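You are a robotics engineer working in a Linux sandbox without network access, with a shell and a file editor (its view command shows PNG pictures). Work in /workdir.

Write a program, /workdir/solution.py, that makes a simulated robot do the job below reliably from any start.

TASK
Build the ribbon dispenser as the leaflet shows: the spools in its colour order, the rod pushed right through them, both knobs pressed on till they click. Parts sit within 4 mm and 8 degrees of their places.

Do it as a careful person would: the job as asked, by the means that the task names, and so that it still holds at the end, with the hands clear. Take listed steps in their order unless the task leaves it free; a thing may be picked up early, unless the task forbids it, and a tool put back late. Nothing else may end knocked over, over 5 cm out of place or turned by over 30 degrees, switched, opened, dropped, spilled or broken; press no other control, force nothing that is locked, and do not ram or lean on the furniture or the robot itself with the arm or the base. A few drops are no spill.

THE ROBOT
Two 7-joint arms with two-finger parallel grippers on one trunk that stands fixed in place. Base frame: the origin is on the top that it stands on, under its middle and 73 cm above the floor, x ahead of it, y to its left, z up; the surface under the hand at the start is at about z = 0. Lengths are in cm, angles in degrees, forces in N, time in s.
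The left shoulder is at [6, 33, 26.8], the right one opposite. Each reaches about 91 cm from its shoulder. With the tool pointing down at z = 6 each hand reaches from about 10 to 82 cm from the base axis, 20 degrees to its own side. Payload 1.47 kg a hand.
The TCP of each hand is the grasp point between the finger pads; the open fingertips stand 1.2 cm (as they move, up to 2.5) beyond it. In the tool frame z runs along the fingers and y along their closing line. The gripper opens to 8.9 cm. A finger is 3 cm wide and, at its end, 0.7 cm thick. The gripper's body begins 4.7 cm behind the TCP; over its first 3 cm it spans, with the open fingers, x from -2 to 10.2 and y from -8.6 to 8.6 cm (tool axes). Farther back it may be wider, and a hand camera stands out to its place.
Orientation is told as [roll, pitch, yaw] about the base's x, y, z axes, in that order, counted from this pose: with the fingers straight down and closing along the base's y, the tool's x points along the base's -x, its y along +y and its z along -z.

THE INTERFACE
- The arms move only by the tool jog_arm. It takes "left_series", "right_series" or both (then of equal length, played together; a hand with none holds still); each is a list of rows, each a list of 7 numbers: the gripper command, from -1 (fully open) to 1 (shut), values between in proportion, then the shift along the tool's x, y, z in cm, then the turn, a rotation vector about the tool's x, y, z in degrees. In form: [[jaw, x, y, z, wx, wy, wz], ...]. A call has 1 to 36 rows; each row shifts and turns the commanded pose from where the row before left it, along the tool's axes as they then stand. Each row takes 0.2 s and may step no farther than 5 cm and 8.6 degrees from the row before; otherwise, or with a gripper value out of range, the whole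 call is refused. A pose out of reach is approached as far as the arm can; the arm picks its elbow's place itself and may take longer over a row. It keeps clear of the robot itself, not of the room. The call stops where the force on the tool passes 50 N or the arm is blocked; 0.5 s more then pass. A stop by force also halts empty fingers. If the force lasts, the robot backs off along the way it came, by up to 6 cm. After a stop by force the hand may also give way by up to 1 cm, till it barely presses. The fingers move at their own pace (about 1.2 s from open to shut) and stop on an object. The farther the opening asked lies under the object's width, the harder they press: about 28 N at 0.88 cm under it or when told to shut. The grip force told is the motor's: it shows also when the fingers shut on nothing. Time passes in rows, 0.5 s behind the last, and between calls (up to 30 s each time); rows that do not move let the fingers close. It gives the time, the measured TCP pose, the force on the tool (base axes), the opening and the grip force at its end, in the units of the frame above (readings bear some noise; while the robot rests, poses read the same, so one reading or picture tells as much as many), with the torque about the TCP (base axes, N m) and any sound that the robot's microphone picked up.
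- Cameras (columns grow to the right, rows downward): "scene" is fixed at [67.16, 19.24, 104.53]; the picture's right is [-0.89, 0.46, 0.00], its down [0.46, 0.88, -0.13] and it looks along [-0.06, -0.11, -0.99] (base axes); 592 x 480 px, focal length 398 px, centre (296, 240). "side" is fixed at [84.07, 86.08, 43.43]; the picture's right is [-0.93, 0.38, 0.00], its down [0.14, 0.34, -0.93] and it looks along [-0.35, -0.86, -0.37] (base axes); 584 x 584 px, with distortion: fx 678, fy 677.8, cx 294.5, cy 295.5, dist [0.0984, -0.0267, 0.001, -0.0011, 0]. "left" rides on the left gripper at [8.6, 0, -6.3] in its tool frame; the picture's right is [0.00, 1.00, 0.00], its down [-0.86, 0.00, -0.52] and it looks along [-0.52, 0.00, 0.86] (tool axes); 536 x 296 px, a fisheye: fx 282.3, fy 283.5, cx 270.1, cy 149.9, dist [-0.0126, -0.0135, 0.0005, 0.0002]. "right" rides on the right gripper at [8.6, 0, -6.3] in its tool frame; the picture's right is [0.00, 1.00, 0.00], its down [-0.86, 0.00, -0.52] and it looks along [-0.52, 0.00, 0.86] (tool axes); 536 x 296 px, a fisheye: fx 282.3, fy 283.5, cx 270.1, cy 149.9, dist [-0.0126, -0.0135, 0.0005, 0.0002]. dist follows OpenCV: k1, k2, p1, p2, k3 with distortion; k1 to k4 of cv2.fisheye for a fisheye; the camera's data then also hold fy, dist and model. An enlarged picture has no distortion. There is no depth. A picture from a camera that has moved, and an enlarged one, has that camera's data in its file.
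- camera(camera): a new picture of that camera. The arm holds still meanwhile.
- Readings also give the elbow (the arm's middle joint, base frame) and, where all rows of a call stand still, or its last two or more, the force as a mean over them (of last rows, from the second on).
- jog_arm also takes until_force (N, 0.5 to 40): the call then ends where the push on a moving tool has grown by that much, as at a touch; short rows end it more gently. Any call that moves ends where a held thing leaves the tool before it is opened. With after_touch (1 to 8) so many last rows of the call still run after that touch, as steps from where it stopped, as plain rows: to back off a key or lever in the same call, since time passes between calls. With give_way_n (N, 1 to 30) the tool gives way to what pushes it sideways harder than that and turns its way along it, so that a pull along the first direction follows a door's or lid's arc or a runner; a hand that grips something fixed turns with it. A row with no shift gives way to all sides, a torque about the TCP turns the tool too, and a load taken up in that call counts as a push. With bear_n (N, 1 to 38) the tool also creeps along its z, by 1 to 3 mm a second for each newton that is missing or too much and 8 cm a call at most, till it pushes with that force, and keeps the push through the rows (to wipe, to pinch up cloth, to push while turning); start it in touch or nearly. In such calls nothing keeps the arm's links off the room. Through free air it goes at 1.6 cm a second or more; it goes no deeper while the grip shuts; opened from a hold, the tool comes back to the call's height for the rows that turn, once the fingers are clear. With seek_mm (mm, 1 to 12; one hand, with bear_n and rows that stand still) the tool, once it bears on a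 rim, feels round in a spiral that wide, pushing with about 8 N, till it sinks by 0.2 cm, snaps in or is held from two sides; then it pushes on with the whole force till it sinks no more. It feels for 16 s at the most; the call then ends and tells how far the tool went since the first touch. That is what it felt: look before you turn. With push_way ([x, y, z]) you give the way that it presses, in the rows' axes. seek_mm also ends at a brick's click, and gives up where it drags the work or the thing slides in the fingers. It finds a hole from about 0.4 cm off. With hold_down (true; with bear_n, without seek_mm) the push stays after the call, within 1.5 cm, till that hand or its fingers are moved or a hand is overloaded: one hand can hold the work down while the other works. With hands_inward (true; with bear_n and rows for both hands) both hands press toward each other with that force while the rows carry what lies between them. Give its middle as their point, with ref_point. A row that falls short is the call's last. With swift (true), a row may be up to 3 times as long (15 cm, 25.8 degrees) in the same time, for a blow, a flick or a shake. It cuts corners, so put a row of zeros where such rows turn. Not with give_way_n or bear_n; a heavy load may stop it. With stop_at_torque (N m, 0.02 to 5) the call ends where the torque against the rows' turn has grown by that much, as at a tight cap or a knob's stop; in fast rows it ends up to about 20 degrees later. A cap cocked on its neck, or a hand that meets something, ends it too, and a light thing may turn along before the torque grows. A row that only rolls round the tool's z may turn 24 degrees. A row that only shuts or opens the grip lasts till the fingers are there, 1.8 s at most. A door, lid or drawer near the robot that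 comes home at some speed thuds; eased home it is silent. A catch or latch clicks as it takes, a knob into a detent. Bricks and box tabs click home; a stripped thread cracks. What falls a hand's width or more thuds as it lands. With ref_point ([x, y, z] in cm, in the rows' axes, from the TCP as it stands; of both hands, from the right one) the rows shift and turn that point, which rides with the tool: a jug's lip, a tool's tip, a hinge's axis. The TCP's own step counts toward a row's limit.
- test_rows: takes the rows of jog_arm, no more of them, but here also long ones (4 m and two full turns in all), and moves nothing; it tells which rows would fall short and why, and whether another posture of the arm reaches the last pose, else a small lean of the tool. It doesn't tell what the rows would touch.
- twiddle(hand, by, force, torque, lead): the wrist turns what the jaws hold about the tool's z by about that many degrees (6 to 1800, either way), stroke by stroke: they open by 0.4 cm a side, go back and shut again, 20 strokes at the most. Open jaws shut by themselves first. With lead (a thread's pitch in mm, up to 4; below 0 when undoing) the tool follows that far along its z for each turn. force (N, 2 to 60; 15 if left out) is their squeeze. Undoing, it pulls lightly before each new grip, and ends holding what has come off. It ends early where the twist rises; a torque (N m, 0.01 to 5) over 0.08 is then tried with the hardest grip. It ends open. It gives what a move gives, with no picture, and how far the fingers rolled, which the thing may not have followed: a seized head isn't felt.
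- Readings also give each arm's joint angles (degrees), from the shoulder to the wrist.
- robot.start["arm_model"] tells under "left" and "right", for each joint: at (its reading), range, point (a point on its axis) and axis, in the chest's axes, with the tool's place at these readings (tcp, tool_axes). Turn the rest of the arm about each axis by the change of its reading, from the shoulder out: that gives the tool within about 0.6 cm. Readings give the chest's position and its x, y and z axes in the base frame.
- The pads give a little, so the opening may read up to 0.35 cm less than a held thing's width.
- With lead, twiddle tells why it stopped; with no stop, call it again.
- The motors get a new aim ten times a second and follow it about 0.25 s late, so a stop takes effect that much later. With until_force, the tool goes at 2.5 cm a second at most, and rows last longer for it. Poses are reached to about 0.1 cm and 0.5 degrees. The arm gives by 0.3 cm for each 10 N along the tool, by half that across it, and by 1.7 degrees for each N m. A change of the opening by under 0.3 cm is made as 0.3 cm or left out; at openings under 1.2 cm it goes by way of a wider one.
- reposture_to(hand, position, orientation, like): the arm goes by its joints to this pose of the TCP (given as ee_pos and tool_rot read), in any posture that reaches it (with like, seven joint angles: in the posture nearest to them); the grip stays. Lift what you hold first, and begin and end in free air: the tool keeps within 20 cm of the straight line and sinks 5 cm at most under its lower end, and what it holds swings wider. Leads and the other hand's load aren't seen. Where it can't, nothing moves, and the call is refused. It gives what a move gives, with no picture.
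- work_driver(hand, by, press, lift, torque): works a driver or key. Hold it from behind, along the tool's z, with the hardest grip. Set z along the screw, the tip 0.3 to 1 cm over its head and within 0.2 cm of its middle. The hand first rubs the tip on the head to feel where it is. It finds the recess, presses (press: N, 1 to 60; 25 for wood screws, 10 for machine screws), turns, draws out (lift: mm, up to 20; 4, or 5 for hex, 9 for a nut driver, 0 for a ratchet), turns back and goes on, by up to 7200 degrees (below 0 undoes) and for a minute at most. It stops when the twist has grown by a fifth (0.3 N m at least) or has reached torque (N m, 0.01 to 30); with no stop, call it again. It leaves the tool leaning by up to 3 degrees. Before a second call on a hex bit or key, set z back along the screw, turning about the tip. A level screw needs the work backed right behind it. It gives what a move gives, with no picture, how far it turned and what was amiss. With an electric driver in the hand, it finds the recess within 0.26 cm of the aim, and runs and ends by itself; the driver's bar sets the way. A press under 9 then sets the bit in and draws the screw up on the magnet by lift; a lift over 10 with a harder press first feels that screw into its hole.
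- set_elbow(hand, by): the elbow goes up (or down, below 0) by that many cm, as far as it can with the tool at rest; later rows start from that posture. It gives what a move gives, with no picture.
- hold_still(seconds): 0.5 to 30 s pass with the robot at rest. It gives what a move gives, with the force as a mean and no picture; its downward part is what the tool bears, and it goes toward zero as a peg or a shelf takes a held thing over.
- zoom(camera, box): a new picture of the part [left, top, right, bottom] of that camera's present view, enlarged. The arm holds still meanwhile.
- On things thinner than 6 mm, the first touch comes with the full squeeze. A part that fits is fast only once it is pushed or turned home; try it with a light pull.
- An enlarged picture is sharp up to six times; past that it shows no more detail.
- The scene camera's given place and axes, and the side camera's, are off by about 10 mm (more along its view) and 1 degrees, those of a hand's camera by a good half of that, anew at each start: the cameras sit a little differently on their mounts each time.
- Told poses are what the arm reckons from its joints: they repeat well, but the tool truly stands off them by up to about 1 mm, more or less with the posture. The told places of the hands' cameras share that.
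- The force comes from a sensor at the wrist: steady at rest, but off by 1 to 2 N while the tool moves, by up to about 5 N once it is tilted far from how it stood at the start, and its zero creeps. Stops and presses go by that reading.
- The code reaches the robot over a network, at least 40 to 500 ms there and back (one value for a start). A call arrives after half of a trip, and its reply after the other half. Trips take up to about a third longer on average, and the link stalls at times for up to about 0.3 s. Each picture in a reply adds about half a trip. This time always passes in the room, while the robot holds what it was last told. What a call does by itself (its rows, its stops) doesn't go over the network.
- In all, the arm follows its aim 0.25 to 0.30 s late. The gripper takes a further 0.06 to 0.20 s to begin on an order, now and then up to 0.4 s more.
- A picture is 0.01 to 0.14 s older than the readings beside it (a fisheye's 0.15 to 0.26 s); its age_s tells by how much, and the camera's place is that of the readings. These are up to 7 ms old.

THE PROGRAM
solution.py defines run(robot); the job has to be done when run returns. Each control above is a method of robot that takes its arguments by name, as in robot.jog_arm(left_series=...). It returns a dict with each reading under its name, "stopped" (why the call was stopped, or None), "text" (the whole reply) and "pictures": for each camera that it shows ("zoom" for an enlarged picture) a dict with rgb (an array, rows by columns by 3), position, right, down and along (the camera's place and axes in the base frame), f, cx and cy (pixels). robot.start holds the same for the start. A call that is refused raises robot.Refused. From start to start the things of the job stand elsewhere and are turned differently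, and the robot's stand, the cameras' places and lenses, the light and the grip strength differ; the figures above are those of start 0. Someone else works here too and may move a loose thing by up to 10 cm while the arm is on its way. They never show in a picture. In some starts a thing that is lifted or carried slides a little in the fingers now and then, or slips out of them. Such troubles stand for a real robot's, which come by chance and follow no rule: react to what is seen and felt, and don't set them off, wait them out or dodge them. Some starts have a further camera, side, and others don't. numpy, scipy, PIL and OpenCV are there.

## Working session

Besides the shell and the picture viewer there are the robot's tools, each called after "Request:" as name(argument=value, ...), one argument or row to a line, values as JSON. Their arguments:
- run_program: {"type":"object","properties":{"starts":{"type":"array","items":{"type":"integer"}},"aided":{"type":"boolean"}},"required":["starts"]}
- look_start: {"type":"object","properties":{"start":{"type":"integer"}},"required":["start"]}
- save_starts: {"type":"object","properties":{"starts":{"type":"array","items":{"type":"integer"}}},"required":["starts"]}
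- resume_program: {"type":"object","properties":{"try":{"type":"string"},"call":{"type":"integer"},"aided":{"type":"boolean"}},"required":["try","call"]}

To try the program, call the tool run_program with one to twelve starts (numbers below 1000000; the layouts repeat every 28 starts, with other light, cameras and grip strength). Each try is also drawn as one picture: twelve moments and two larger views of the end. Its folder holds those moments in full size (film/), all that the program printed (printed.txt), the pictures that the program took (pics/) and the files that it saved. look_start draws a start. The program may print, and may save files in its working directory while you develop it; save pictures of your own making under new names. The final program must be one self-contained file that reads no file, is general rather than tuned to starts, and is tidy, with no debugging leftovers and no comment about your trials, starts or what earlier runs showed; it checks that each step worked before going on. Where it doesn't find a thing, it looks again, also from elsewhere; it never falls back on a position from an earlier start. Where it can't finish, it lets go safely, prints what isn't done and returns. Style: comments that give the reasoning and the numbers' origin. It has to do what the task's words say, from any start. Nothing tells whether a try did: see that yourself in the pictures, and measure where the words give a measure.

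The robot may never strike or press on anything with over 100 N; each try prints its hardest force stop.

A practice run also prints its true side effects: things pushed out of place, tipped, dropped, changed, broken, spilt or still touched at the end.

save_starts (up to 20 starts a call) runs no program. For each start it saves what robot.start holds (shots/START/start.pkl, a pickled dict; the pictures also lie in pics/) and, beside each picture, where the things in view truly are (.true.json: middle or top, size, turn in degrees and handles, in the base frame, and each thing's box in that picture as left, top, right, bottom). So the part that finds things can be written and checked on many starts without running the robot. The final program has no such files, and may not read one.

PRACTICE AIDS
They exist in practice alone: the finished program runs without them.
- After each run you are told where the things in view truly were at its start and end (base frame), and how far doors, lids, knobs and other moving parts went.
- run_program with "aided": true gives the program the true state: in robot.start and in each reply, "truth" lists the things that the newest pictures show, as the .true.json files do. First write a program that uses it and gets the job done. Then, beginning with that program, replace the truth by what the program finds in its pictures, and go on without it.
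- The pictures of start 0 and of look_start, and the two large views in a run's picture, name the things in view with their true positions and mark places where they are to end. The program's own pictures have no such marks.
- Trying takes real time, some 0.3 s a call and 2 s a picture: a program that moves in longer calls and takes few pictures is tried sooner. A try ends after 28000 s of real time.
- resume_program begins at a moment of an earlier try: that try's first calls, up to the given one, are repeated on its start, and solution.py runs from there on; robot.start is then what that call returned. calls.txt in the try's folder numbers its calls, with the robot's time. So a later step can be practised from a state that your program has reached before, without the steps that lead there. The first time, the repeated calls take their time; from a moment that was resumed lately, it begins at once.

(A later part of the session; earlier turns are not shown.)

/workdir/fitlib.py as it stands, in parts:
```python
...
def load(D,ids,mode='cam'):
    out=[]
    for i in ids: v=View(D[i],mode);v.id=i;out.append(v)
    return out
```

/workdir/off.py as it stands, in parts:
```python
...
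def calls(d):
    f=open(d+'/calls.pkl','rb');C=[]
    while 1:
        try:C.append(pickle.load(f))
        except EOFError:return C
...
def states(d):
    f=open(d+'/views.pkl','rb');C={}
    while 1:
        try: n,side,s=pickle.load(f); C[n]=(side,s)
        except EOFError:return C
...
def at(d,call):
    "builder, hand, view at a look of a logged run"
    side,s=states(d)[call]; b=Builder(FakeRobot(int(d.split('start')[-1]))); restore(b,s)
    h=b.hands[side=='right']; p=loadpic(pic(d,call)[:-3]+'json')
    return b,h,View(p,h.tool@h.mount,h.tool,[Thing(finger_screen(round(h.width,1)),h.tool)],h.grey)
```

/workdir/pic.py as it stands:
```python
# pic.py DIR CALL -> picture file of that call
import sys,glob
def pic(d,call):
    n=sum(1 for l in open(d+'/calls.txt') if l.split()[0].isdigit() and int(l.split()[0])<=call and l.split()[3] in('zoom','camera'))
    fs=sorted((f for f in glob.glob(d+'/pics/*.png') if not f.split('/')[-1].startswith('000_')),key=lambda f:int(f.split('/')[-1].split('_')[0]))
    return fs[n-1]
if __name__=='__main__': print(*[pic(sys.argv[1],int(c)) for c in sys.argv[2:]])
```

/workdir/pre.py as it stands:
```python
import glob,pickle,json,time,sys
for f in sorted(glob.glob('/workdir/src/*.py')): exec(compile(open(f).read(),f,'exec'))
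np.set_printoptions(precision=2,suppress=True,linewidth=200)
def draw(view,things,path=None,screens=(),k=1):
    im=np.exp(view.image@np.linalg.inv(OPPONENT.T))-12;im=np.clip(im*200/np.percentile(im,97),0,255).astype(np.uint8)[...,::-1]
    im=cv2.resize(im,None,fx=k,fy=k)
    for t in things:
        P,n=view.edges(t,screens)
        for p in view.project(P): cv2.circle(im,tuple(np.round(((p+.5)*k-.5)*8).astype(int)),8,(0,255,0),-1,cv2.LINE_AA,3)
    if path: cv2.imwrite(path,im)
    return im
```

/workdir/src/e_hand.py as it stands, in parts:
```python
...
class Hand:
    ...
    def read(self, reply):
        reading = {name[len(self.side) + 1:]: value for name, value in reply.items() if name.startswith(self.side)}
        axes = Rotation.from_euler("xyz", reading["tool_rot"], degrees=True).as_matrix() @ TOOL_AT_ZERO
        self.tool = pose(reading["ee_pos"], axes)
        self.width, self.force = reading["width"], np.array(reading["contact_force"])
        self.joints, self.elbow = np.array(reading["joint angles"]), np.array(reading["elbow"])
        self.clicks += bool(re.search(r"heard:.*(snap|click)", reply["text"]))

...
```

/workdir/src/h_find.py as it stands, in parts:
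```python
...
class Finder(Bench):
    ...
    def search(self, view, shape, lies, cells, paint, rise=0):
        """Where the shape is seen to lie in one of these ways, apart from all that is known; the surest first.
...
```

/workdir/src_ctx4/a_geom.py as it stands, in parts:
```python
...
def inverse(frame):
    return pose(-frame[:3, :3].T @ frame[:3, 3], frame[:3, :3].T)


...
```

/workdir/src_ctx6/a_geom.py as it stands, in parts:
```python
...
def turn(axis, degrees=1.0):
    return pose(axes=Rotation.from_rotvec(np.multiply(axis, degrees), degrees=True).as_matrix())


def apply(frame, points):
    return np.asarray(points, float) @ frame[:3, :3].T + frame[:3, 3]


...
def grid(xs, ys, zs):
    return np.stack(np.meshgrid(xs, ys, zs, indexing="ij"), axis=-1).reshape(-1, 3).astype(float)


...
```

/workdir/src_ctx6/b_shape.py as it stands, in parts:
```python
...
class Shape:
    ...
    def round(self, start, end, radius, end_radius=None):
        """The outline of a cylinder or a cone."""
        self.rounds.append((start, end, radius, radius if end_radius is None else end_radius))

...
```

```bash
cd /workdir; cat > t24.py <<'E'
# collect leaflet edge points in link-2 axes for all calls
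exec(open('off.py').read())
D=[]
for d in sorted(glob.glob('runs/02[135]_*')):
    if d[-4:] in('1012','1035','1022'): continue
    S=states(d); b,_,_=at(d,sorted(S)[14])
    edge=apply(b.leaflet[0].frame,np.vstack([grid([-.25],np.arange(-21,21.1,1),[14.85]),grid([-.25],(-21,21),np.arange(4,14.85,1))]))
    last={}
    for n,name,k,r in calls(d):
        for h in b.hands:
            j=np.array(r[h.side+'_joint angles']); P=(edge-h.shoulder)*(1,-np.sign(h.shoulder[1]),1); L=apply(inverse(turn(Z,j[0])@turn(Y,j[1])),P)
            m=re.search(h.side+r' upper arm leant on something, up to (\d+)',r['text'])
            if np.linalg.norm(L-(0,0,1)*np.clip(L[:,2:],0,25),axis=1).min()<13: D.append((d[-4:],n,name[:4],h.side,int(m[1]) if m else 0,j,L))
pickle.dump(D,open('link2.pkl','wb'))
E
python3 t24.py; cat > t25.py <<'E'
exec(open('pre.py').read())
D=pickle.load(open('link2.pkl','rb'))
def dist(L,poly):
    poly=np.array(poly,float); P=np.linspace(poly[:-1],poly[1:],12).reshape(-1,4)
    M=np.linalg.norm(L[:,None]-P[:,:3],axis=2)-P[:,3]; return M.min(),L[M.min(1).argmin()]
poly=eval(sys.argv[1])
R=[(x,*dist(x[6],poly)) for x in D]; seen=set()
for lean in (1,0):
  print('LEAN' if lean else 'FREE'); c=0
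  for x,dd,p in sorted([r for r in R if bool(r[0][4])==lean],key=lambda r:r[1]):
    key=(lean,x[0],tuple((p/1.0).round()))
    if key in seen or c>24: continue
    seen.add(key); c+=1; print(' ',*x[:5],x[5][:3].round(),'%.2f'%dd,p.round(1))
E
python3 t25.py "[(0,4,0,6.75),(0,4,5,6.75),(0,.5,10,6.75),(0,0,15,5.3),(0,0,29,5.3)]"
```

```text
LEAN
  1017 704 jog_ left 27 [ 6. 54. 59.] -0.95 [5.3 6.  6.2]
  1050 583 jog_ left 17 [ 6. 55. 60.] -0.76 [5.6 5.9 6. ]
  1052 602 jog_ right 45 [-0. 58. 49.] -0.67 [4.3 8.3 5.7]
  1017 710 jog_ left 24 [ 5. 50. 62.] -0.60 [5.7 6.1 5.7]
  1052 604 jog_ right 44 [-1. 56. 50.] -0.52 [4.5 8.3 5.5]
  1052 597 jog_ right 21 [-2. 54. 52.] -0.42 [4.5 8.4 5.3]
  1050 80 repo left 11 [-31.  28.  71.] -0.33 [3.  9.7 0.4]
  1095 500 jog_ right 14 [ 6. 71. -7.] -0.29 [ 4.4 -4.3 10. ]
  1051 470 jog_ right 7 [-9. 46. 41.] -0.24 [4.8 8.4 4.2]
  1067 261 jog_ right 8 [ 5. 69. -4.] -0.22 [ 4.7 -4.   9.9]
  1052 564 jog_ right 54 [-9. 52. 58.] -0.13 [4.1 9.2 4.2]
  1051 465 repo right 7 [-11.  41.  44.] -0.03 [4.8 8.7 3.5]
  1095 502 jog_ right 11 [ 6. 68. -6.] 0.01 [ 4.8 -4.2  9.8]
  1095 480 jog_ right 17 [-34.  58.  42.] 0.07 [6.5 3.8 9. ]
  1052 605 jog_ right 29 [-14.  38.  63.] 0.36 [4.3 9.7 2.6]
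  1024 107 repo right 6 [-20.  -4.  -2.] 0.51 [ 3.8 10.1 -0.8]
  1095 481 repo right 16 [-23.  53.  21.] 0.89 [7.6 1.6 8.8]
FREE
  1017 711 hold left 0 [ 5. 50. 62.] -0.60 [5.7 6.1 5.7]
  1026 105 repo right 0 [-20.  -4.  -2.] -0.42 [ 3.3  9.3 -1. ]
  1050 590 hold left 0 [ 6. 50. 62.] -0.42 [6.  6.  5.6]
  1050 81 jog_ left 0 [-30.  30.  71.] -0.31 [3.2 9.6 0.6]
  1050 86 jog_ left 0 [-23.  40.  68.] -0.29 [3.9 9.1 1.9]
  1050 84 jog_ left 0 [-26.  37.  70.] -0.27 [3.7 9.3 1.4]
  1050 82 jog_ left 0 [-28.  32.  70.] -0.27 [3.5 9.5 0.9]
  1026 454 jog_ right 0 [19. 47. 18.] -0.27 [6.4 5.1 5.7]
  1026 418 repo right 0 [-16.  -4.  -6.] -0.23 [ 4.  9. -1.]
  1026 406 jog_ right 0 [37. 52. 16.] -0.23 [6.5 2.3 7.1]
  1026 456 jog_ right 0 [19. 45. 18.] -0.08 [6.6 5.1 5.4]
  1021 521 repo right 0 [-17.  -4.  -4.] -0.06 [ 4.5  8.9 -0.9]
  1021 522 jog_ right 0 [-17.  -4.  -4.] -0.06 [ 4.5  8.9 -0.9]
  1095 499 jog_ right 0 [ 6. 69. -7.] -0.04 [ 4.7 -4.3  9.9]
  1051 466 hold right 0 [-11.  41.  44.] -0.03 [4.8 8.7 3.5]
  1026 132 jog_ right 0 [-11.   5.   5.] -0.02 [ 4.8  8.7 -0.3]
  1017 646 repo left 0 [-22.  -4.   0.] -0.02 [ 4.2  9.1 -1. ]
  1026 138 jog_ right 0 [-8. 23.  9.] -0.01 [5.1 8.5 1.3]
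  1067 259 jog_ right 0 [ 5. 68. -4.] -0.00 [ 5.  -4.   9.8]
  1050 88 jog_ left 0 [-15.  34.  59.] 0.04 [5.1 8.5 2.2]
  1050 91 jog_ left 0 [-17.  32.  61.] 0.05 [5.  8.6 1.8]
  1021 355 jog_ right 0 [-15. -12.   6.] 0.06 [ 4.7  8.7 -1.6]
  1024 424 jog_ right 0 [38. 53. 19.] 0.06 [6.8 2.  8.2]
  1017 406 jog_ left 0 [-20.  -4.  -2.] 0.09 [ 4.6  8.9 -1.1]
  1021 493 jog_ right 0 [25. 46. 10.] 0.10 [6.8 3.4 6.4]
```

```bash
cd /workdir; wc -l src/*.py; cat build.sh; cat ed.py
```

```text
    86 src/a_geom.py
   140 src/b_shape.py
   168 src/c_kit.py
   296 src/d_vision.py
   298 src/e_hand.py
   122 src/f_plan.py
   212 src/g_bench.py
   261 src/h_find.py
   452 src/i_job.py
  2035 total
#!/bin/bash
# build.sh [devfile...]
python3 - "$@" <<'P'
import glob,sys
parts=[open(f).read().rstrip('\n') for f in sorted(glob.glob('src/*.py'))+sys.argv[1:]]
open('solution.py','w').write('\n\n\n'.join(parts)+'\n')
P
python3 -c "import ast;ast.parse(open('solution.py').read())"
def sub(f,a,b):
    f='/workdir/src/'+f; s=open(f).read(); assert s.count(a)==1,(f,a,s.count(a)); open(f,'w').write(s.replace(a,b))
def span(f,a,b,new):
    f='/workdir/src/'+f; s=open(f).read(); i=s.index(a); j=s.index(b,i+1) if b else len(s); open(f,'w').write(s[:i]+new+s[j:])
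```

```bash
cd /workdir; cat src/g_bench.py
```

```text
# --------------------------------------------------------------------------------------------------
# The bench: what stands where, and how the hands get about among it
# --------------------------------------------------------------------------------------------------

PARK_HEIGHT = 38     # the fingertips then clear the leaflet's top edge, 26 cm up, by a hand's width
# From the shoulders. Farther out, the right shoulder's bulge would swing into the leaflet.
PARK_SPOTS = {"left": (42, 17), "right": (42, -13)}
LIGHT_TOUCH = 4      # N: above the sensor's error in motion, below the 6 N at which the mat begins to slide
LINK_RADIUS = 5.3    # of the arm's links and joints
SWIVELS = spread(45, 15)  # of the elbow, out of its highest place
SHOULDER_BELLY = grid([1.7], (0.3, 2), (6, 8, 10))  # where the upper arm is thicker: below, left of and along its axis


class Bench:
    def __init__(self, robot):
        self.robot = robot
        self.hands = [Hand(robot, side) for side in ("left", "right")]
        self.away = set()  # the parked hands
        self.base, self.ground, self.leaflet, self.holders, self.parts = Thing(BASE, None), [], [], [], []

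    def things(self, *but):
        return [thing for thing in [self.base, *self.leaflet, *self.holders, *self.parts]
                if thing.frame is not None and thing not in but]

    def move_base(self, change):
        """The base has turned out to lie elsewhere; so then does the mat, with all that is on it."""
        for thing in self.ground + self.things(*self.leaflet):
            thing.frame = change @ thing.frame
        for hand in self.hands:
            hand.base = change @ hand.base

    def nearest_hand(self, point):
        return min(self.hands, key=lambda hand: np.linalg.norm(point - hand.shoulder))

    def yaws(self, *turns):
        """Headings that are counted from the base's."""
        return heading(self.base.frame[:3, 0]) + np.array(turns)

    # ---- Room to move

    def room(self, tool, opening, *but):
        """How near the gripper comes to anything."""
        skin = apply(tool, gripper_shape(round(opening, 1)).skin)
        return min((thing.distance(skin) for thing in self.ground + self.things(*but)), default=2)

    def elbow_room(self, hand, tool, swivel):
        """How near the arm comes to the leaflet, the one tall thing on the bench; 2 cm are ample."""
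        spine = hand.posture(tool, swivel)
        if spine is None:
            return -LINK_RADIUS
        upper = unit(spine[1] - spine[0])
        left = unit(np.cross(Z, upper))
        belly = SHOULDER_BELLY @ [np.cross(left, upper), left, upper] + spine[0]
        points = np.vstack([belly, *np.linspace(spine[:-1], spine[1:], 20)])
        return min((thing.distance(points, LINK_RADIUS + 2) - LINK_RADIUS for thing in self.leaflet), default=2)

    def arm_fits(self, hand, tool):
        return any(self.elbow_room(hand, tool, swivel) > 0.6 for swivel in sorted(SWIVELS, key=abs))

    def strays(self, tool):
        """Whether the gripper is where unknown things may stand."""
        skin = apply(tool, gripper_shape(FULL_OPENING).skin)
        return bool(self.ground) and Thing(UNCHARTED, self.base.frame).distance(skin) < 1

    def passes(self, hand, tool):
        if hand.load:  # with room for it to slide down in the fingers
            skin = apply(tool @ hand.load.frame, hand.load.shape.skin) - Z
            if min(thing.distance(skin) for thing in self.ground + self.things()) < 0.7:
                return False
        return (hand.keeps_off_wall(tool, 13) and self.room(tool, max(hand.width, hand.opening)) > 1.0
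                and not self.strays(tool) and self.arm_fits(hand, tool))

    def route(self, hand, target):
        """Up, across and down again, no higher than it takes to clear everything; None if no height does."""
        for height in np.arange(min(hand.tool[2, 3], target[2, 3]), PARK_HEIGHT + 5):
            start, end = (hand.raised(tool, height) for tool in (hand.tool, target))
            way = hand.between(start, end, 1.5)
            stops = [start, hand.raised(way[len(way) // 2], 0), end]
            if all(self.passes(hand, tool) for leg in zip(stops, stops[1:]) for tool in hand.between(*leg, 1.5)):
                return stops
        return None

    def follow(self, hand, targets, then=None):
        """Moves through the targets in stretches, between which the elbow is put in order.

        Left to itself it wanders, in the end to the wall behind. So it is kept straight up or, where the upper
        arm may graze the leaflet on the way or at the pose that it is then to take, steered step by step.
        """
        poses, done = hand.path(targets, 3.5), 0
        rooms = np.array([[self.elbow_room(hand, tool, swivel) for swivel in SWIVELS]
                          for tool in [*poses, poses[-1] if then is None else then]])
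        tight = (rooms.min(1) < 1) & (rooms.max(1) > -LINK_RADIUS)
        for index, steer in enumerate(tight[1:]):
            if index > done and (steer or index in (done + 9, len(poses) - 1)):
                stretch, done = poses[done + 1:index + 1], index
                if not any(map(self.strays, stretch)):
                    hand.move(*stretch, step=2.0 if hand.load else 3.6)
                elif hand.feel(*stretch, force=LIGHT_TOUCH + 1, step=0.5):
                    raise Mishap(f"the {hand.side} hand met something")
            if steer:
                self.steer_elbow(hand, rooms[index], rooms[index + 1:][tight[index + 1:]].min(0))
            elif index == done and not tight[index] and self.passes(hand, hand.tool):
                hand.untwist()

    def steer_elbow(self, hand, here, ahead):
        """To the swivel with the most room, both ahead and on the elbow's way to it; of equal ones a near, small one."""
        now = hand.swivel()
        on_the_way = [here[(SWIVELS - now) * (SWIVELS - swivel) <= 0].min() for swivel in SWIVELS]
        hand.swing_elbow(SWIVELS[np.argmax(np.minimum(ahead, on_the_way) - (abs(SWIVELS - now) + 2 * abs(SWIVELS)) / 600)])

    def travel(self, hand, target, then=None, alone=True):
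        """Brings the hand to the target; unless it is a helper, the other hand makes way first."""
        for other in self.hands:
            if alone and other is not hand:
                self.park(other)
        ends = self.route(hand, target)
        if ends is None:
            raise Mishap(f"no free way for the {hand.side} hand")
        self.away.discard(hand)
        self.follow(hand, [*ends, target], then)

    def park(self, hand):
        """Out to its own side, clear of the other arm and of the scene camera's view, with the upper arm upright."""
        if hand not in self.away:
            target = shift(*hand.shoulder[:2] + PARK_SPOTS[hand.side], PARK_HEIGHT) @ FINGERS_DOWN
            ends = self.route(hand, target) if self.leaflet else None
            self.follow(hand, ends or [shift(z=PARK_HEIGHT - hand.tool[2, 3]) @ hand.tool, target])
            self.away.add(hand)

    def go_and_see(self, hand, point, yaws, pitches, distance, alone=True):
        """Takes the first of these stands that has room, with the point in the middle of the picture. False if none."""
        for pitch, yaw in itertools.product(pitches, yaws):
            tool = turn(Z, yaw) @ turn(Y, pitch) @ FINGERS_DOWN
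            tool = pose(point - apply(tool @ hand.mount, distance * Z), tool[:3, :3])
            hand.opening = FULL_OPENING
            if hand.reaches(tool) and self.arm_fits(hand, tool) and self.room(tool, FULL_OPENING) > 1.5:
                if self.route(hand, tool):
                    self.travel(hand, tool, alone=alone)
                    return True
        return False

    # ---- The hands' cameras

    def calibrate(self, hand):
        """Finds how the camera sits on its mount, and the base's exact pose, from views of the base all round."""
        fits, hand.base, hand.mount = [], self.base.frame, hand.told_mount
        for y, roll, pitch, distance in ((6, 0, -10, 27), (8, 0, 0, 19), (8, -80, 0, 19), (-6, -40, -20, 19),
                                         (-6, 70, 0, 19), (8, 60, 20, 19), (10, 110, 0, 21), (10, -30, -20, 21)):
            spot = apply(hand.base, (1.5, y, 0))
            if len(fits) == 6 or not self.go_and_see(hand, spot, [hand.bearing(pose(spot)) + roll], [pitch], distance):
                continue
            view = hand.look(apply(hand.base, grid((-4, 7), (y - 7, y + 7), [0])) if fits else None)
            view.grey = hand.grey = mat_hue(view, hand.base)
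            # The scene camera is up to 4 cm off; a hand's views disagree by up to 2 cm till they are reconciled.
            fit = self.fit_base(view, hand.base, (4.5, 2.2, 2.2, 1.0)[min(len(fits), 3)])
            log(' view', fit.quality, difference(pose(), fit.frame), difference(hand.base, fit.frame)[:3])
            if fit.quality > 0.45:
                fits.append(fit)
                hand.base = pose(fit.point) @ turn(Z, heading(fit.frame[:3, 0]))
                fits = self.reconcile(hand, fits) if len(fits) > 2 else fits
        if len(fits) > 3:  # pictures tell the height to 3 mm only
            fits = self.reconcile(hand, fits, height=self.touch(hand, apply(hand.base, (4.0, 3.0, 0))))
        log('calib', hand.side, np.r_[difference(hand.told_mount, hand.mount), hand.base[:2, 3], heading(hand.base[:3, 0])].round(3).tolist(), hand.base[2, 3], [round(float(f.quality), 2) for f in fits])
        if sum(fit.quality > 0.55 for fit in fits) < 4:
            raise Mishap(f"the {hand.side} camera's views of the base don't agree")
        for thing in [self.base, *self.ground]:
            thing.frame = hand.base

    def fit_base(self, view, guess, reach):
        """The base within reach cm of the guess. It fits nearly as well one pocket or one chamfer's width aside."""
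        slack, step = (1, 1, 1, 1, 1, 2), max(reach / 15, 0.2)
        fit = best_fit(BASE, [guess @ turn(Z, spin) for spin in spread(reach / 1.5, 1.5)],
                       grid(spread(reach, step), spread(reach, step), spread(reach / 1.5, 2.5 * step)),
                       [view], slack, self.leaflet, blur=0.2)
        fit = max((Fit(BASE, fit.frame @ shift(y=aside), [view], slack, self.leaflet)
                   for aside in spread(reach + 1, POCKET_PITCH)), key=lambda fit: fit.quality)
        for _ in range(2):
            offsets = grid(*[spread(0.3, 0.05)] * 2, spread(0.3, 0.15)) @ view.camera[:3, :3].T
            fit = max(fit, best_fit(BASE, [fit.frame], offsets, [view], slack, self.leaflet, blur=0.04),
                      key=lambda fit: fit.quality)
        return fit

    def reconcile(self, hand, fits, height=None):
        """Sets the camera's mount and the base's pose so that all these fits agree; gives them as they then are."""
        def misses(values):
            hand.mount = hand.told_mount @ nudge(values[:6])
            hand.base = shift(*values[6:8], values[8] if height is None else height) @ turn(Z, values[9])
            residuals = [values[:6]]
            for view, local, pixels, normals, weights, _ in (match for fit in fits for match in fit.matches):
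                view.camera = view.tool @ hand.mount
                residuals.append(weights * ((view.project(apply(hand.base, local)) - pixels) * normals).sum(1))
            return np.concatenate(residuals)

        views = [match[0] for fit in fits for match in fit.matches]
        values = np.r_[difference(hand.told_mount, hand.mount), hand.base[:3, 3], heading(hand.base[:3, 0])]
        for _ in range(3):  # with the views in agreement, edges that lie close together are told apart anew
            values = least_squares(misses, values, loss="soft_l1", f_scale=1.0).x
            misses(values)
            fits = [Fit(BASE, hand.base, [view], (0.003, 0.003, 0.003, 0.01, 0.01, 0.01), self.leaflet, reach=0.06)
                    for view in views]
        return fits

    def touch(self, hand, spot):
        """The height of the surface near the spot, as the fingertips feel it."""
        hand.opening = 1.8
        tool = pose(spot + fingertip(hand.opening) * Z) @ turn(Z, heading(spot - hand.shoulder)) @ FINGERS_DOWN
        self.travel(hand, shift(z=2) @ tool)
        if not hand.feel(shift(z=-2) @ tool, force=4, step=0.15):
            raise Mishap(f"the {hand.side} hand doesn't feel the base")
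        height = hand.tool[2, 3] - fingertip(hand.width)
        hand.move(shift(z=4) @ tool)
        return height
```

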